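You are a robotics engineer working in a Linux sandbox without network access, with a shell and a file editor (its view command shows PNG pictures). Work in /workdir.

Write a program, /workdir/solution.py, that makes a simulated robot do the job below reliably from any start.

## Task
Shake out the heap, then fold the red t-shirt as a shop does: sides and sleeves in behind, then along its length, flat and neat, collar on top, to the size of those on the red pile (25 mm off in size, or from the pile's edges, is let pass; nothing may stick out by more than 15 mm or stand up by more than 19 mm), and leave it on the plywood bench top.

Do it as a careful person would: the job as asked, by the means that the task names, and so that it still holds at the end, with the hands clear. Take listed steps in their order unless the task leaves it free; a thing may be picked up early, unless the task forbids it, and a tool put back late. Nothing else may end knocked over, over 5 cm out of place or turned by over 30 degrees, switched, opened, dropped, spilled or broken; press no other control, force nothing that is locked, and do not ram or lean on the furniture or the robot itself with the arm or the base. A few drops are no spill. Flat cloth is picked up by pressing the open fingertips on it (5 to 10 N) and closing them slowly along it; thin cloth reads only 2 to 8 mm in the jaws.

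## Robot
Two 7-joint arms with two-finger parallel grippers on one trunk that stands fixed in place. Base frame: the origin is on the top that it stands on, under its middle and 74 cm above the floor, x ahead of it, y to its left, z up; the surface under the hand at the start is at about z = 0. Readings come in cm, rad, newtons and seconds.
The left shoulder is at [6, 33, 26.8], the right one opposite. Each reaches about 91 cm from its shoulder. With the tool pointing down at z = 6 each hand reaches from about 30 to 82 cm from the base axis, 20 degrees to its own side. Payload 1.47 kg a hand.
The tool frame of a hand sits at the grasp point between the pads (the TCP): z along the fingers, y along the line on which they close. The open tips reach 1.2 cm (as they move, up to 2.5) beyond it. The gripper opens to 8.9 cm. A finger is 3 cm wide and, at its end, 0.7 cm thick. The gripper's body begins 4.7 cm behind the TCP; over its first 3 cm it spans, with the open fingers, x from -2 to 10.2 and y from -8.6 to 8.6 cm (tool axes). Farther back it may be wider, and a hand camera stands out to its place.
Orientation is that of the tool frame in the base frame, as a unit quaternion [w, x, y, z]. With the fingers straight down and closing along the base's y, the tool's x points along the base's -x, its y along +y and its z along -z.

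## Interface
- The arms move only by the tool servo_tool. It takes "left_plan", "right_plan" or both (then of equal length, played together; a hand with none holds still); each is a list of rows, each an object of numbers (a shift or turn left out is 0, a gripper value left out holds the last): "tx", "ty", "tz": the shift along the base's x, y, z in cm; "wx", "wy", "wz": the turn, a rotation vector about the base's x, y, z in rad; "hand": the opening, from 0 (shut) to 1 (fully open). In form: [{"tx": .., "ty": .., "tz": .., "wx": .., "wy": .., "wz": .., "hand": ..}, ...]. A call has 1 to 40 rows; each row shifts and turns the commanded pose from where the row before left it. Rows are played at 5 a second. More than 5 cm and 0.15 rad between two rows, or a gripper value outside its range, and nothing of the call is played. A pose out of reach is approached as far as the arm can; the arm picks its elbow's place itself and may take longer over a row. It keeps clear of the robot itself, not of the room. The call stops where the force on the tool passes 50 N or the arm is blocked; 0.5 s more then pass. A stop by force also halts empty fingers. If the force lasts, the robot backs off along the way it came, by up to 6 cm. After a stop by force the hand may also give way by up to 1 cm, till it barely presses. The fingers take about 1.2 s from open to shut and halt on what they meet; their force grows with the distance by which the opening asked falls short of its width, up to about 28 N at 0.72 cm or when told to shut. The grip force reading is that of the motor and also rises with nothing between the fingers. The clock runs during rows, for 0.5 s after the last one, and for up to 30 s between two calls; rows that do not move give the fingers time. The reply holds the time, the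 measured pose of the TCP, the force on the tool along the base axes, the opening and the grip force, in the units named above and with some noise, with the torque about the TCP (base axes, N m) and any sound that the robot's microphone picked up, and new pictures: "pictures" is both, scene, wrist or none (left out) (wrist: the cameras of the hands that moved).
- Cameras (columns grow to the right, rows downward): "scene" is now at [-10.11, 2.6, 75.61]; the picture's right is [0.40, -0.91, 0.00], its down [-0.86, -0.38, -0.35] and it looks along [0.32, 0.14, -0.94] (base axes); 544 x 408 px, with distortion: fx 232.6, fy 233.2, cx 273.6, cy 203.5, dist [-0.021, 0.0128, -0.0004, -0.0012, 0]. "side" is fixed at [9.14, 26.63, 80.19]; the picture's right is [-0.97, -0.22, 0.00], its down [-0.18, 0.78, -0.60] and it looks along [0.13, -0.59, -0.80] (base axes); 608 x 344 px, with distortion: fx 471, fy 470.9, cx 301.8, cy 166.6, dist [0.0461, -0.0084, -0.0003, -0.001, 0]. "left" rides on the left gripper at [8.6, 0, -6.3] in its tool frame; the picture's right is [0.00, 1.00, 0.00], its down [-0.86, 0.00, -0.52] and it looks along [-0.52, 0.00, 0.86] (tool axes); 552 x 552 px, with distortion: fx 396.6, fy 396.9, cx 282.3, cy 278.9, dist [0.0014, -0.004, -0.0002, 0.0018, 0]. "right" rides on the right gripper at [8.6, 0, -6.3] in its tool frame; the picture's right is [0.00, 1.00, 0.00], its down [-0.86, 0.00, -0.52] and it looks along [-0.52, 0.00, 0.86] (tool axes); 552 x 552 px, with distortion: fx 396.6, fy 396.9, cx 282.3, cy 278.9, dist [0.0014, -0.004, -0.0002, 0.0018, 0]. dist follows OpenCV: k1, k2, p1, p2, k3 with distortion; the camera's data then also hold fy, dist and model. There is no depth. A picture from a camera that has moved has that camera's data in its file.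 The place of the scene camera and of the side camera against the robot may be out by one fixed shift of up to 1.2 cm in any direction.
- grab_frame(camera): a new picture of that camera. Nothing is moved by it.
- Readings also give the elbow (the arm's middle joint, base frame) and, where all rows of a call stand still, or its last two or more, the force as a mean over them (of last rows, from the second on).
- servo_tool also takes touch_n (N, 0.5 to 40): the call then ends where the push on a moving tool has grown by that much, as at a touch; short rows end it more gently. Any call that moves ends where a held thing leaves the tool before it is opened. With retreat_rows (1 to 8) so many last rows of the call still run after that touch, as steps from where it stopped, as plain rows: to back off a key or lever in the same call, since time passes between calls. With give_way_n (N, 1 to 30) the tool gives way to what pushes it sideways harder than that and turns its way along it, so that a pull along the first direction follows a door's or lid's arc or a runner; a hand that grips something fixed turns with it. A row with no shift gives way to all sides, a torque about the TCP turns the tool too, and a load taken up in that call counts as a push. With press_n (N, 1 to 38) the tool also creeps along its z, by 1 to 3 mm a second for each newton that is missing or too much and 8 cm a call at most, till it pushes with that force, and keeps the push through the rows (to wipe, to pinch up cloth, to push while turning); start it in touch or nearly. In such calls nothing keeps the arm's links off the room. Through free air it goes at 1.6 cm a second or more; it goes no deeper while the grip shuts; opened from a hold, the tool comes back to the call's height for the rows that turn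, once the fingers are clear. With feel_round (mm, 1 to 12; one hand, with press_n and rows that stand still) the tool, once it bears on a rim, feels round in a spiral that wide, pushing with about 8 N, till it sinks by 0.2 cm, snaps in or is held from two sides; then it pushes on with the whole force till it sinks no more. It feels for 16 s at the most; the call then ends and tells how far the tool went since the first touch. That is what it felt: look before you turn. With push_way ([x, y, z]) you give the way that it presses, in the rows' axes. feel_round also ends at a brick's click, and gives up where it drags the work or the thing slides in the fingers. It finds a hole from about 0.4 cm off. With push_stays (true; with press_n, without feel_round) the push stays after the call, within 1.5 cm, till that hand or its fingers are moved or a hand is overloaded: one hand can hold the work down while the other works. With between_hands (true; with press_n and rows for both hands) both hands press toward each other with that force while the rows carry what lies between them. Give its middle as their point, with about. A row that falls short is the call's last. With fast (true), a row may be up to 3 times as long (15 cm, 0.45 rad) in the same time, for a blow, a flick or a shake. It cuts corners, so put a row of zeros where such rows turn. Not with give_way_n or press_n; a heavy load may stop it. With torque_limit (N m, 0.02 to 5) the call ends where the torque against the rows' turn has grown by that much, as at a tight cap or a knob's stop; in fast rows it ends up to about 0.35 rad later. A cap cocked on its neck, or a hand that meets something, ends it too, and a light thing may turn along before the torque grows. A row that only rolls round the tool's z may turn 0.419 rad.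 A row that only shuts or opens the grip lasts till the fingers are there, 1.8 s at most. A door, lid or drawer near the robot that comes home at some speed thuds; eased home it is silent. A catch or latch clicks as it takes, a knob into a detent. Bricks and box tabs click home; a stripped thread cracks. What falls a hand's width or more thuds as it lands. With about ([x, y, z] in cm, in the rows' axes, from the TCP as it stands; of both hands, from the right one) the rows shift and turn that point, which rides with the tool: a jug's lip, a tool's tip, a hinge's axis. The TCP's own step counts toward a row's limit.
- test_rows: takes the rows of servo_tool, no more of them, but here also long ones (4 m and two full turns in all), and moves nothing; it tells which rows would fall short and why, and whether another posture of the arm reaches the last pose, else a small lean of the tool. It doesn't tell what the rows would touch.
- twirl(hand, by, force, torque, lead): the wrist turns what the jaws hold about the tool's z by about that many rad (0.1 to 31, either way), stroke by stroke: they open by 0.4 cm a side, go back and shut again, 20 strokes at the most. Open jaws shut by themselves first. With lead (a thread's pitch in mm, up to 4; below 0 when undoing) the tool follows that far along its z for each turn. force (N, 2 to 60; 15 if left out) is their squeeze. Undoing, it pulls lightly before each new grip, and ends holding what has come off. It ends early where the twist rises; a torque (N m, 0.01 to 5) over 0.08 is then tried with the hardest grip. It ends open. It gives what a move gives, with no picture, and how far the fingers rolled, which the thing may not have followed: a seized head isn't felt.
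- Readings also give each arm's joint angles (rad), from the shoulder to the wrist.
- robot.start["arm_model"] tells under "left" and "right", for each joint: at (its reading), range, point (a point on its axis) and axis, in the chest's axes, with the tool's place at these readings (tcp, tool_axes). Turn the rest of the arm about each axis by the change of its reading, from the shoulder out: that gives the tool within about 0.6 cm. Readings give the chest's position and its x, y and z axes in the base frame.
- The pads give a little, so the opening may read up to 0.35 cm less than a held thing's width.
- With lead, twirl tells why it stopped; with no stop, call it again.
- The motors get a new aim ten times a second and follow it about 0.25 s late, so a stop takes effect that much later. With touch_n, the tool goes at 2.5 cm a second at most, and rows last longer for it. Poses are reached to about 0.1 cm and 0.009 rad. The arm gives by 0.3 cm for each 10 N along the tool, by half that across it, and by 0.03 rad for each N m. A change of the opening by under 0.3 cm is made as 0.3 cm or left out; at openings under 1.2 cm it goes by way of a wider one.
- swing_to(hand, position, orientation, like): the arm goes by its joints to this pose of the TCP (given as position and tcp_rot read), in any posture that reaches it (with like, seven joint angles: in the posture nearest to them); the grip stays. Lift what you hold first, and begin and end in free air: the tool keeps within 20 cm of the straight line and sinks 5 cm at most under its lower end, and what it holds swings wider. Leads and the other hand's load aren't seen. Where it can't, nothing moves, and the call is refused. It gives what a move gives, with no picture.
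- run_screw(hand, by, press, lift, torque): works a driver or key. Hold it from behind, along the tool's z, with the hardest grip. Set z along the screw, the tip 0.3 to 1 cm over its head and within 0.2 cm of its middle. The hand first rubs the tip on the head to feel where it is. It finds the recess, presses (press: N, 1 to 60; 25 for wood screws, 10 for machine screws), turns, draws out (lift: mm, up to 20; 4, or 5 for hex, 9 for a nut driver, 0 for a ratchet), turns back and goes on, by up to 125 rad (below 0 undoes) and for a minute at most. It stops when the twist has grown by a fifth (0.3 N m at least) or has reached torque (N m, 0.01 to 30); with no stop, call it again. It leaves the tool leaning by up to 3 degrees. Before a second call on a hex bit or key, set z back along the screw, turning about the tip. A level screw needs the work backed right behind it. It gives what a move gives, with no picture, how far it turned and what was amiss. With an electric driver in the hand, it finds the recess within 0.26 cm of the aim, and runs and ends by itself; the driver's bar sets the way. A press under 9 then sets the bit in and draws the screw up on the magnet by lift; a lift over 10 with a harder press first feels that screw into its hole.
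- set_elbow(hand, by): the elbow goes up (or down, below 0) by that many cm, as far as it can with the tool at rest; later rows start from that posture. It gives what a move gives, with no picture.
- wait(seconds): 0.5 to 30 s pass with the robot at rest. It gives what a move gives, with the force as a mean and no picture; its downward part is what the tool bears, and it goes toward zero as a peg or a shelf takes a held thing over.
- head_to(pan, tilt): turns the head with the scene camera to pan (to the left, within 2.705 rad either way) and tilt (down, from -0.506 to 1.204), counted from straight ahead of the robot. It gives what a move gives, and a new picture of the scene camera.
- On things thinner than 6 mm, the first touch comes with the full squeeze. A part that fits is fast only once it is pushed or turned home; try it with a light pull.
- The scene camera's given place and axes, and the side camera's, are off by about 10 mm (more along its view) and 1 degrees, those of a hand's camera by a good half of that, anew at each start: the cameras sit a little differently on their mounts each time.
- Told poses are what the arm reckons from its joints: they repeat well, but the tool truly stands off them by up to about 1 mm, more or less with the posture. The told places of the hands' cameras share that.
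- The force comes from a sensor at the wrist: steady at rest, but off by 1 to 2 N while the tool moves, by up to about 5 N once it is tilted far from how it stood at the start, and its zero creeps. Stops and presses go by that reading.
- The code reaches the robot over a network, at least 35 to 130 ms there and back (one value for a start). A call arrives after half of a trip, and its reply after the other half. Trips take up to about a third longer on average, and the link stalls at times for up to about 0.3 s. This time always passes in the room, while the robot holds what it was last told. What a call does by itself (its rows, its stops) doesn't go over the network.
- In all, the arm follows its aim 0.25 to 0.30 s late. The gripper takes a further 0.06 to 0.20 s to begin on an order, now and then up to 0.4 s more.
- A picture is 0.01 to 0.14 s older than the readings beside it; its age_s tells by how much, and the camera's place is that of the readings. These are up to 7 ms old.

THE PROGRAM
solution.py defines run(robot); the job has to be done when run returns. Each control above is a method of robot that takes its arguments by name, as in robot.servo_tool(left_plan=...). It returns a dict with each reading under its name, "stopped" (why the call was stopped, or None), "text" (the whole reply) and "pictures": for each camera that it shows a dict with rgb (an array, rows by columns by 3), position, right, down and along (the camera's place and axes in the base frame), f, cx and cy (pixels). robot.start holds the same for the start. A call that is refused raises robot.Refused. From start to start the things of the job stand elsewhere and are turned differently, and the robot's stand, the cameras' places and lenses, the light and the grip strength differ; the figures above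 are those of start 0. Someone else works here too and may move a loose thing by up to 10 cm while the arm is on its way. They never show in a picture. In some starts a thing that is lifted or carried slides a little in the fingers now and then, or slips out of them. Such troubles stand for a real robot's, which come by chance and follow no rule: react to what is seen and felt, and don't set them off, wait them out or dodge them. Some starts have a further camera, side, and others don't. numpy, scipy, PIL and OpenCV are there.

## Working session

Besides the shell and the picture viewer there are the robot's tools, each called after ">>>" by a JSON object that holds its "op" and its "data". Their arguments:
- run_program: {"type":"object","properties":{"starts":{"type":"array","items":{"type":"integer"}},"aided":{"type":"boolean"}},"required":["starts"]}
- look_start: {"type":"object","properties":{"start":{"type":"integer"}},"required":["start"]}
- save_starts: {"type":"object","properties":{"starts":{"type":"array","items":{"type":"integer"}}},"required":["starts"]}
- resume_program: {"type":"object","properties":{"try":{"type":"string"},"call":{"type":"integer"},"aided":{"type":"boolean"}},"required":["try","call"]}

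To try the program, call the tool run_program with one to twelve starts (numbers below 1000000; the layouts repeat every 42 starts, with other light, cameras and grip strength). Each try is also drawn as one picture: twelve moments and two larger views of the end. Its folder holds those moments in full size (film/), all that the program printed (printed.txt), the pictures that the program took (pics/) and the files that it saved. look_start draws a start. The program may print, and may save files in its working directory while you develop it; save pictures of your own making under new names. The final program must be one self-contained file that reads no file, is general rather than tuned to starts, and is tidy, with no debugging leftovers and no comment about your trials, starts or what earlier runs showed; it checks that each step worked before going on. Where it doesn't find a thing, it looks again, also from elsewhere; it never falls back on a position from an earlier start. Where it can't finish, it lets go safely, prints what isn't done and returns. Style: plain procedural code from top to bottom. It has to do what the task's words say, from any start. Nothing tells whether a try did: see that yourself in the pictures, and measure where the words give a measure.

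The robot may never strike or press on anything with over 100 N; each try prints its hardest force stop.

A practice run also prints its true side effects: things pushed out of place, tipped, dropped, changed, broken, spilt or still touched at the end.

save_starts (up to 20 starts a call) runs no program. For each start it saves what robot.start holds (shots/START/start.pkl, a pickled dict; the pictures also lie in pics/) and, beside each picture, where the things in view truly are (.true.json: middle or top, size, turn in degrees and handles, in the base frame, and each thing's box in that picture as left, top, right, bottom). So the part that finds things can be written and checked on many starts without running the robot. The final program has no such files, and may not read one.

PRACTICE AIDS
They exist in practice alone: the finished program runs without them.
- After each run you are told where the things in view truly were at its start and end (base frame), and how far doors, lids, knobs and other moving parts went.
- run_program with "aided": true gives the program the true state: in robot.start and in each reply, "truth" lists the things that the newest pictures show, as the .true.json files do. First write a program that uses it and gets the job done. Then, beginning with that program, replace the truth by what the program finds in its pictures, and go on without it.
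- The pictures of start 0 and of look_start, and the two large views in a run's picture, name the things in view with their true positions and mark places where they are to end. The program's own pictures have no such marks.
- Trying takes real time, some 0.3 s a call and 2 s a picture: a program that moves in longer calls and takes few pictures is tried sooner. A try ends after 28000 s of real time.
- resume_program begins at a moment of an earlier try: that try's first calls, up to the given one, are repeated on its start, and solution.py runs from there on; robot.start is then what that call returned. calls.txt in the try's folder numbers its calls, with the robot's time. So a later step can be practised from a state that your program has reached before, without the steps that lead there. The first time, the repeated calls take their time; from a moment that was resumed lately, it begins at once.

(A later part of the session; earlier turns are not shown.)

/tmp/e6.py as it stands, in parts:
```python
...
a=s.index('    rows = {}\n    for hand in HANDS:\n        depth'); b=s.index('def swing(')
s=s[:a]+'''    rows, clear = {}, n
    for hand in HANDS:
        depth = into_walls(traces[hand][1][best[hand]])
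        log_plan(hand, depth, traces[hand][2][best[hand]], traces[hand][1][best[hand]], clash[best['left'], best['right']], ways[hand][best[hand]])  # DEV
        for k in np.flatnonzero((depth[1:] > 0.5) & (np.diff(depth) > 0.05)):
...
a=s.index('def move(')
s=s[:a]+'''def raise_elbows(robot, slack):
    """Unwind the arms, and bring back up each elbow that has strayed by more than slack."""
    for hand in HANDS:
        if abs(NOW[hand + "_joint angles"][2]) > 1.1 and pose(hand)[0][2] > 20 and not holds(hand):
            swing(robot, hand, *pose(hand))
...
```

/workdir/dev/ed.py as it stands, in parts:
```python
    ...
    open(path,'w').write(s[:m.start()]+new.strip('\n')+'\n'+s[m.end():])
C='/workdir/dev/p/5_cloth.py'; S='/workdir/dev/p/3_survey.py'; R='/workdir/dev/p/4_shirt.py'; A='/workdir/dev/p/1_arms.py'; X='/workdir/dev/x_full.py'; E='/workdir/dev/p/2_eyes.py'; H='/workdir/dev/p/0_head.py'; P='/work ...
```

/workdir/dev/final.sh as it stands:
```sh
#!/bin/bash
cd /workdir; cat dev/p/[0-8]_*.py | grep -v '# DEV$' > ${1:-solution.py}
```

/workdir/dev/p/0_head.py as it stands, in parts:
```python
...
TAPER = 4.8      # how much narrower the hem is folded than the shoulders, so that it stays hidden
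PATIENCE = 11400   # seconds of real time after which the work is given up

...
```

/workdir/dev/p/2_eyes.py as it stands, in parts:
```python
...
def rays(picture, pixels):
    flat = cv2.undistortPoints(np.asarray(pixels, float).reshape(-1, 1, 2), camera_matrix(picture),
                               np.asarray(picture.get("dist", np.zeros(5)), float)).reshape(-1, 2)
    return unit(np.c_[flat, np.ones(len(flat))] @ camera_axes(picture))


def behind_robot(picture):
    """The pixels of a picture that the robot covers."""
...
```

```bash
cd /workdir && sed -n 200,254p dev/p/4_shirt.py; grep -n '# DEV$' dev/p/*.py | cut -c1-170; ls -d */ ; ls -dt tries/* 2>/dev/null | head -14
```

```text
    return np.percentile(np.max(changes, axis=0), 98)


def measure(shirt):
    """The rectangle of the folded shirt: its middle, the direction of its collar and its size; and how neat it is."""
    along = 1j * SIDE[ROOM["collar"]]
    for _ in range(2):
        rim, outward = shirt["rim"] / along, shirt["outward"] / along
        flanks = [rim[side * outward.imag > 0.9] for side in (1, -1)]
        if min(map(len, flanks)) < 15:
            raise Mishap("the shirt has no straight sides")
        slopes = np.array([np.polyfit(flank.real, flank.imag, 1)[0] for flank in flanks])
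        along *= np.exp(1j * slopes.mean())
    rim, outward = shirt["rim"] / along, shirt["outward"] / along
    reaches = [(rim / way).real[(outward / way).real > 0.7] for way in (1, -1, 1j, -1j)]
    if min(map(len, reaches)) < 10:
        raise Mishap("the shirt has no square ends")
    edges = top, bottom, left, right = [np.percentile(reach, share) for reach, share in zip(reaches, (90, 50, 50, 50))]
    beyond = max((rim / way).real.max() - edge for way, edge in zip((1, -1, 1j, -1j), edges))
    middle, collar = along * (top - bottom + 1j * (left - right)) / 2, 1.0 * (OUTLINE.real > 65.5)
    origin, turn, fits = settle(shirt, collar, middle + along * ((top + bottom) / 2 - 68.2), along)
    face = along * flat(grid(np.arange(2.0 - bottom, top - 12.0, 0.25), np.arange(2.0 - right, left - 2.0, 0.25), 0))
    found = {"middle": middle, "along": along, "rim": shirt["rim"], "length": top + bottom, "width": left + right, "beyond": beyond,
             "collar": fits @ collar / collar.sum(), "rib": min(neck_rib(shirt["pictures"], origin, turn, side) for side in (1, -1)),
             "creases": creases(shirt["pictures"], solid(face, 1.0))}
    log('  measured', {k: np.round(v, 2 if k in ('collar', 'along') else 1).item() for k, v in found.items() if k != 'rim'}, 'taper', round(float(np.diff(slopes)[0] * -68), 1), 'neck', np.round((origin + turn * 66.4 - middle) / along, 1), 'spreads', [np.round(np.percentile(r, [0, 10, 90, 100]) - np.median(r), 1).tolist() for r in reaches])  # DEV
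    return found


def relief(pictures, folded):
    """Places on the folded shirt and its height there: that at which pictures taken a little apart agree on the knit."""
    half = folded["length"] / 2, folded["width"] / 2
    own = flat(grid(*[np.arange(-size - 7.0, size + 7.0, 0.1) for size in half], 0))
    places, heights, agreement = folded["middle"] + folded["along"] * own, np.arange(-1.0, 7.0, 0.15), []
    shades = [np.log(picture["rgb"].astype(np.float32) @ np.float32([0.7, 0.2, 0.1]) + 4) for picture in pictures]
    knits = [np.clip(cv2.GaussianBlur(shade, (0, 0), 0.7) - cv2.GaussianBlur(shade, (0, 0), 3.5), -0.03, 0.03) for shade in shades]
    for height in heights:
        layers = np.nan_to_num([sample(picture, knit, solid(places, height)) for picture, knit in zip(pictures, knits)])
        shared, each = (cv2.GaussianBlur(power, (0, 0), 8.0)[::5, ::5] for power in (layers.sum(0) ** 2, (layers ** 2).sum(0)))
        agreement.append(shared / (each + 1e-9))
    found = cv2.medianBlur(heights[np.argmax(agreement, 0)].astype(np.float32), 5)
    outside = np.maximum(abs(own.real) - half[0], abs(own.imag) - half[1])[::5, ::5]
    DEV['relief'] = found - np.median(found[outside > 3.0]), outside, np.max(agreement, 0)  # DEV
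    return places[::5, ::5][outside < -1.8], found[outside < -1.8] - np.median(found[outside > 3.0])


def faults(folded, length, width, loose):
    """What is amiss with the folded shirt. loose is how much may be off in length and in width, stick out, and be creased."""
    checks = {"its length is off": abs(folded["length"] - length) > loose[0],
              "its width is off": abs(folded["width"] - width) > loose[1],
              "something sticks out": folded["beyond"] > loose[2],
              "something stands up": folded.get("bump", 0.0) > 1.8,
              "its collar does not lie flat on top": folded["collar"] < 0.8,
              "it is creased": folded["creases"] > loose[3]}
    return ", ".join(fault for fault, found in checks.items() if found)
dev/p/1_arms.py:240:        log_plan(hand, depth, traces[hand][2][best[hand]], traces[hand][1][best[hand]], clash[best['left'], best['right']], ways[hand][best[hand]])  #
dev/p/1_arms.py:243:        if clear < n: log('  ROOMLESS', _sys._getframe(2).f_code.co_name, _sys._getframe(3).f_code.co_name, hand, np.round(at[hand][0]), np.round(goal
dev/p/3_survey.py:20:    log('  floor', round(float(over(shared) ** 0.5), 4))  # DEV
dev/p/3_survey.py:45:    DEV['maps'] = greys, reds  # DEV
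dev/p/3_survey.py:77:    log('  bench', ROOM['far'], ROOM['ends'], ROOM['open_ahead'], 'heap', heap.mean(0), len(heap), 'pile', pile.mean(0), len(pile), 'basket', None if
dev/p/3_survey.py:89:    log('  pile', {k: np.round(v, 1).tolist() for k, v in ROOM['pile'].items() if k != 'corners'}, '\n  basket', {k: np.round(v, 2).tolist() for k, v
dev/p/3_survey.py:107:    log('  work', {k: np.round(ROOM[k], 1).tolist() for k in ('free', 'size', 'middle', 'lay_end', 'last')})  # DEV
dev/p/3_survey.py:124:        log('  basket at', round(contrast, 2), foot, np.degrees(np.arctan2(axis[1], axis[0])).round(), (truth('washing') or {}).get('centre'))  # DE
dev/p/3_survey.py:160:    log('  basket choices', [round(float(c[0]), 1) for c in choices], hand, 'way', np.round(places[::2]).tolist(), 'short', abs(flat(places[-1] - pl
dev/p/3_survey.py:173:    log('  set down at', basket['foot'])  # DEV
dev/p/3_survey.py:193:            log('MISHAP', mishap)  # DEV
dev/p/4_shirt.py:128:        DEV.setdefault('finds', []).append((finds[-1][0], (origin, turn), worse, seam))  # DEV
dev/p/4_shirt.py:129:    log('  cuts', [(round(f[0]), round(float(f[2]), 2), round(float(f[3]), 1)) for f in sorted(DEV['finds'][-6:], key=lambda f: -f[0])[:3]])  # DEV
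dev/p/4_shirt.py:135:    log('  ribs', np.round(ribs, 1), 'turn', np.degrees(np.angle(turn)).round(), 'truly', truth() and (np.diff(flat(truth()['own_corners'])[[3, 2]])[
dev/p/4_shirt.py:159:    log('  spread', np.round(origin, 1), np.degrees(np.angle(turn)).round(1), 'fits', fits[top].mean().round(2), 'off', round((origin + 62 * turn).im
dev/p/4_shirt.py:225:    log('  measured', {k: np.round(v, 2 if k in ('collar', 'along') else 1).item() for k, v in found.items() if k != 'rim'}, 'taper', round(float(np.
dev/p/4_shirt.py:242:    DEV['relief'] = found - np.median(found[outside > 3.0]), outside, np.max(agreement, 0)  # DEV
dev/p/5_cloth.py:128:        log('  trailing', np.round(grips[hand][0]), pinch_poses(grips)[1].round(1))  # DEV
dev/p/5_cloth.py:134:            log_grip(hand)  # DEV
dev/p/5_cloth.py:159:    log('  length', round(hands_apart(), 1), [NOW[h + '_wrist_force'][1] for h in HANDS])  # DEV
dev/p/5_cloth.py:199:    log_grip(hand)  # DEV
dev/p/5_cloth.py:242:            log('  shoulders', np.round([g[0] for g in shoulders['grips'].values()]), pinch_poses(shoulders["grips"], shoulders["cameras"])[1].round(
dev/p/5_cloth.py:245:        log('  area', round(shirt['area']))  # DEV
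dev/p/5_cloth.py:313:        log('  front', round(float(front), 1), true_front_up())  # DEV
dev/p/5_cloth.py:324:            log('MISHAP', amiss)  # DEV
dev/p/5_cloth.py:350:    log('  length fold', near, np.round(fold, 1), round(travel, 1), round(back, 1))  # DEV
dev/p/5_cloth.py:373:        log('  relief', np.percentile(heights, [10, 25, 50, 75, 90, 99, 100]))  # DEV
dev/p/5_cloth.py:380:        log('  pats', np.round(bumps))  # DEV
dev/p/6_main.py:18:            log('MISHAP', mishap)  # DEV
dev/p/6_main.py:45:            log('MISHAP', mishap)  # DEV
dev/p/6_main.py:64:    robot = Logged(robot)  # DEV
dev/p/6_main.py:77:    if 'middle' in ROOM: robot.head_to(pan=float(np.angle(ROOM['shirt'].mean() + 10)), tilt=0.95)  # DEV
__pycache__/
dev/
pics/
runs/
shots/
start0/
```

```bash
cd /workdir && python3 - <<'E'
p='dev/p/0_head.py'
s=open(p).read()
old='PATIENCE = 11400   # seconds of real time after which the work is given up'
assert old in s
open(p,'w').write(s.replace(old,'PATIENCE = 25000   # seconds of real time after which the work is given up'))
E
dev/final.sh /tmp/final.py
# mock check of the stripped code (the dev head only supplies the mock's own helpers)
(cat dev/p/0_head.py dev/devhead.py; cat dev/p/[1-8]_*.py | grep -v '# DEV$') > solution.py
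for s in 1 2 5; do MD=/tmp/mock1 W=1 N=4 dev/mm.sh $s; done
dev/final.sh && cmp solution.py /tmp/final.py && python3 -m py_compile solution.py && wc -l solution.py
echo "--- diff to tried build (lines only in the final file)"; diff dev/sol_034.py solution.py | grep '^>' 
echo "--- leftovers"; grep -nE "DEV|log\(|truth|open\(|imwrite|pickle|np\.save|np\.load|start [0-9]|_sys" solution.py
python3 - <<'E'
import ast,builtins,symtable
src=open('/workdir/solution.py').read()
t=ast.parse(src)
top=symtable.symtable(src,'s','exec')
defined={s.get_name() for s in top.get_symbols() if s.is_assigned() or s.is_imported() or s.is_namespace()}
used=set()
def walk(tb):
    for s in tb.get_symbols():
        if s.is_referenced() and (s.is_global() or tb is top): used.add(s.get_name())
    for c in tb.get_children(): walk(c)
walk(top)
print('undefined',sorted(used-defined-set(dir(builtins))))
print('unused top',sorted(defined-used))
for f in ast.walk(t):
    if isinstance(f,ast.FunctionDef):
        st={n.id for n in ast.walk(f) if isinstance(n,ast.Name) and isinstance(n.ctx,ast.Store)}|{a.arg for a in f.args.args}
        ld={n.id for n in ast.walk(f) if isinstance(n,ast.Name) and isinstance(n.ctx,ast.Load)}
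        if st-ld-{'_'}: print('unused local',f.name,st-ld-{'_'})
print('ends with newline',src.endswith('\n'))
E
```

```text
== 1
The t-shirt is folded to 38.8 by 28.0 cm; it sticks out by 0.0 cm and stands up by 0.0 cm at the most.
  !! {arms: (1.2, 8)} of 17
  !! {arms: (0.4, 4)} of 17
== 2
The t-shirt is folded to 38.8 by 28.0 cm; it sticks out by 0.0 cm and stands up by 0.0 cm at the most.
  !! {arms: (0.5, 9)} of 13
  !! {arms: (0.2, 13)} of 17
== 5
The t-shirt is folded to 38.8 by 28.0 cm; it sticks out by 0.0 cm and stands up by 0.0 cm at the most.
1369 solution.py
--- diff to tried build (lines only in the final file)
> PATIENCE = 25000   # seconds of real time after which the work is given up
--- leftovers
419:        picture["colours"] = np.log(cv2.GaussianBlur(picture["rgb"].astype(np.float32), (0, 0), 0.8) + 4)
903:    shades = [np.log(picture["rgb"].astype(np.float32) @ np.float32([0.7, 0.2, 0.1]) + 4) for picture in pictures]
undefined []
unused top ['rays', 'run']
unused local blobs {'count'}
ends with newline True
grep: /tmp/mock1/log.txt: No such file or directory
grep: /tmp/mock1/log.txt: No such file or directory
```

```bash
cd /workdir && grep -n -w "rays" dev/p/*.py dev/devhead.py; grep -n -A12 "^def rays" dev/p/2_eyes.py; grep -n -A8 "^def blobs" dev/p/*.py; grep -n "#" solution.py | cut -c1-170; grep -n '!!' dev/mock.py | cut -c1-260
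```

```text
dev/p/2_eyes.py:31:def rays(picture, pixels):
31:def rays(picture, pixels):
32-    flat = cv2.undistortPoints(np.asarray(pixels, float).reshape(-1, 1, 2), camera_matrix(picture),
33-                               np.asarray(picture.get("dist", np.zeros(5)), float)).reshape(-1, 2)
34-    return unit(np.c_[flat, np.ones(len(flat))] @ camera_axes(picture))
35-
36-
37-def behind_robot(picture):
38-    """The pixels of a picture that the robot covers."""
39-    if "covered" in picture:
40-        return picture["covered"]
41-    covered = np.zeros(picture["rgb"].shape[:2], np.uint8)
42-    readings = picture["readings"]
43-    balls = [((4.0 - 0.15 * z, 0.0, z), 4.5) for z in range(0, 60, 4)]
dev/p/2_eyes.py:113:def blobs(mask, least):
dev/p/2_eyes.py-114-    """The connected parts of a mask that have at least so many cells, the largest first."""
dev/p/2_eyes.py-115-    count, labels, stats, _ = cv2.connectedComponentsWithStats(mask.astype(np.uint8), connectivity=4)
dev/p/2_eyes.py-116-    return [labels == k for k in 1 + np.argsort(-stats[1:, 4]) if stats[k, 4] >= least]
dev/p/2_eyes.py-117-
dev/p/2_eyes.py-118-
dev/p/2_eyes.py-119-def rectangle(points):
dev/p/2_eyes.py-120-    """The smallest rectangle round level points: its middle, long axis, length, width and corners."""
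dev/p/2_eyes.py-121-    box = cv2.boxPoints(cv2.minAreaRect(np.asarray(points)[:, :2].astype(np.float32))).astype(float)
17:BASKET = np.array([30.0, 23.0, 8.5])   # its length, width and height
18:LENGTH = 68.7    # of the t-shirt
19:NEAREST = 22.0   # how close to the trunk the hands can hold it up
20:NEAR = 26.0      # how close to the trunk they can pinch it
21:TAPER = 4.8      # how much narrower the hem is folded than the shoulders, so that it stays hidden
22:PATIENCE = 25000   # seconds of real time after which the work is given up
24:NOW = {}    # the robot's latest readings
25:ROOM = {}   # what is known of the bench and the things on it
57:# ---------------------------------------------------------------- choosing poses
193:# ---------------------------------------------------------------- moving
357:# ---------------------------------------------------------------- seeing
359:LENS = np.array([8.6, 0.0, -6.3])             # a hand camera's place in its tool frame
360:GAZE = AXES @ np.array([-0.33, 0.0, 0.94])    # the middle of what it sees ahead of the fingers
487:# ---------------------------------------------------------------- the bench and the things on it
590:# ---------------------------------------------------------------- making room
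677:# ---------------------------------------------------------------- reading the lying shirt
678:# Places on the bench are complex numbers here, x + iy; so are places on the shirt: up from the hem + i * across.
680:CUT = np.array([0, 24.2j, 40 + 24.3j, 38.2 + 28.8j, 50 + 37j, 62 + 21.4j, 67.2 + 10j, 68.7 + 8.2j, 67.1 + 5.5j, 66.4])   # half the outline
681:NECK_RIB = np.array([[65.6 + 9j, 63.6 + 8.1j, 61.7 + 6.5j, 60.2 + 4.5j], [65.6 + 6.6j, 64.2 + 5.9j, 62.9 + 4.7j, 62 + 3.2j]])   # on the front only
703:TELLING = np.where(OUTLINE.real > 60, 1.0, np.where(abs(OUTLINE.imag) > 24.2, 0.7, 0.4))   # how much a part tells of the shirt's place
925:# ---------------------------------------------------------------- handling cloth
927:TIPS = np.array([0.0, 0.0, 2.4])   # where the fingers end, in the tool frame
929:ALONG, SQUARE, EITHER = 1.0, 1j, -1j   # how the jaws close, against the line between the hands; EITHER is square, twisted or not
1105:# ---------------------------------------------------------------- shaking out
1171:# ---------------------------------------------------------------- spreading
1186:    hem = np.clip(6.0 + np.sqrt(over(81.0 ** 2 - (55.0 + side * y) ** 2)), 39.0, min(ROOM["lay_end"] - 4.5, 55.0)) + 1j * y   # its corner within reach
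1205:# ---------------------------------------------------------------- folding
1299:# ---------------------------------------------------------------- the job
94:        if bad: log('  !!',bad,'of',n)
```

```bash
cd /workdir && python3 - <<'E'
import re
p='dev/p/2_eyes.py'
s=open(p).read()
a=s.index('def rays('); b=s.index('def behind_robot(')
s=s[:a]+s[b:]
s=s.replace("    count, labels, stats, _ = cv2.connectedComponentsWithStats","    _, labels, stats, _ = cv2.connectedComponentsWithStats")
open(p,'w').write(s)
E
sed -n 78,95p dev/mock.py | cut -c1-220
echo "=== tried build"; cp dev/sol_034.py solution.py; MD=/tmp/mock1 W=1 N=40 dev/mm.sh 1 2>&1 | grep -E '!!|folded'
echo "=== stripped"; (cat dev/p/0_head.py dev/devhead.py; cat dev/p/[1-8]_*.py | grep -v '# DEV$') > solution.py; MD=/tmp/mock1 W=1 N=40 dev/mm.sh 1 2>&1 | grep -E '!!|folded|Error'
dev/final.sh && python3 -m py_compile solution.py && cp solution.py dev/sol_final.py
echo "=== lines new in the final file"; diff dev/sol_034.py solution.py | grep '^>'
python3 - <<'E'
import builtins,symtable,importlib.util
src=open('/workdir/solution.py').read()
top=symtable.symtable(src,'s','exec')
defined={s.get_name() for s in top.get_symbols() if s.is_assigned() or s.is_imported() or s.is_namespace()}
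used=set()
def walk(tb):
    for s in tb.get_symbols():
        if s.is_referenced() and (s.is_global() or tb is top): used.add(s.get_name())
    for c in tb.get_children(): walk(c)
walk(top)
print('undefined',sorted(used-defined-set(dir(builtins))),'unused',sorted(defined-used))
sp=importlib.util.spec_from_file_location('s','/workdir/solution.py'); m=importlib.util.module_from_spec(sp); sp.loader.exec_module(m); print('imports ok',callable(m.run))
E
grep -cE "DEV|truth" solution.py; tail -16 solution.py
```

```text
                    assert np.linalg.norm(d)<=(15 if fast else 5) and np.linalg.norm(w)<=(.45 if fast else .15),(d,w)
                    s.put(h,p+d/2,Rotation.from_rotvec(w/2).as_matrix()@R)
                    p,R=p+d,Rotation.from_rotvec(w).as_matrix()@R
                    e,pts=s.put(h,p,R); warn(h+' short',e-1,i)
                    if 'hand' in row:
                        assert 0<=row['hand']<=1
                        s.r[h+'_grip_width']=max(row['hand']*8.88,0.4); s.r[h+'_grasp_force']=25 if row['hand']<0.04 else 0
                else: pts=_fk(s.m[h],np.array(s.r[h+'_joint angles']))[2]
                sh,el,wr=np.array([6,33*SIDE[h],26.8]),pts[3],pts[5]
                B=np.r_[[sh+t*(el-sh) for t in (.3,.65,1)],[el+t*(wr-el) for t in (.35,.7,1)],p+HAND_BALLS@R.T]
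                balls[h]=B; rad=BALL_RADII[-len(B):]
                if s.B: warn(h+' backwall',-10.5-el[0],i); warn(h+' sidewall',(B[:,1]+rad+1).max()-(s.bench[1]+69),i)
                else: warn(h+' farwall',(B[:,0]+rad).max()-(s.bench[0]+39),i); warn(h+' sidewall',(s.bench[1]-69)-(B[:,1]-rad-1).min(),i)
                warn(h+' table',(rad-B[:,2]).max(),i); warn(h+' j7',abs(s.r[h+'_joint angles'][6])-2.9,i)
            warn('arms',-(np.linalg.norm(balls['left'][:,None]-balls['right'],axis=-1)-rad[:,None]-rad).min(),i)
        s.r['clock']=round(s.r['clock']+0.2*n+0.6,1)
        if bad: log('  !!',bad,'of',n)
        return s.out()
=== tried build
The t-shirt is folded to 38.8 by 28.0 cm; it sticks out by 0.0 cm and stands up by 0.0 cm at the most.
  !! {arms: (1.2, 8)} of 17
  !! {arms: (0.4, 4)} of 17
=== stripped
The t-shirt is folded to 38.8 by 28.0 cm; it sticks out by 0.0 cm and stands up by 0.0 cm at the most.
  !! {arms: (1.2, 8)} of 17
  !! {arms: (0.4, 4)} of 17
=== lines new in the final file
> PATIENCE = 25000   # seconds of real time after which the work is given up
>     _, labels, stats, _ = cv2.connectedComponentsWithStats(mask.astype(np.uint8), connectivity=4)
undefined [] unused ['run']
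imports ok True
0
        move(robot, {hand: rest_pose(hand) for hand in HANDS})


def run(robot):
    NOW.update(robot.start)
    try:
        prepare(robot)
        folded = fold_shirt(robot)
        print(f"The t-shirt is folded to {folded['length']:.1f} by {folded['width']:.1f} cm;",
              f"it sticks out by {folded['beyond']:.1f} cm and stands up by {folded['bump']:.1f} cm at the most.")
    except Mishap as mishap:
        print("Not done: the t-shirt is not folded as asked;", mishap)
    try:
        tidy_up(robot)
    except Mishap as mishap:
        print("Not done: the bench is not left as it was;", mishap)
```

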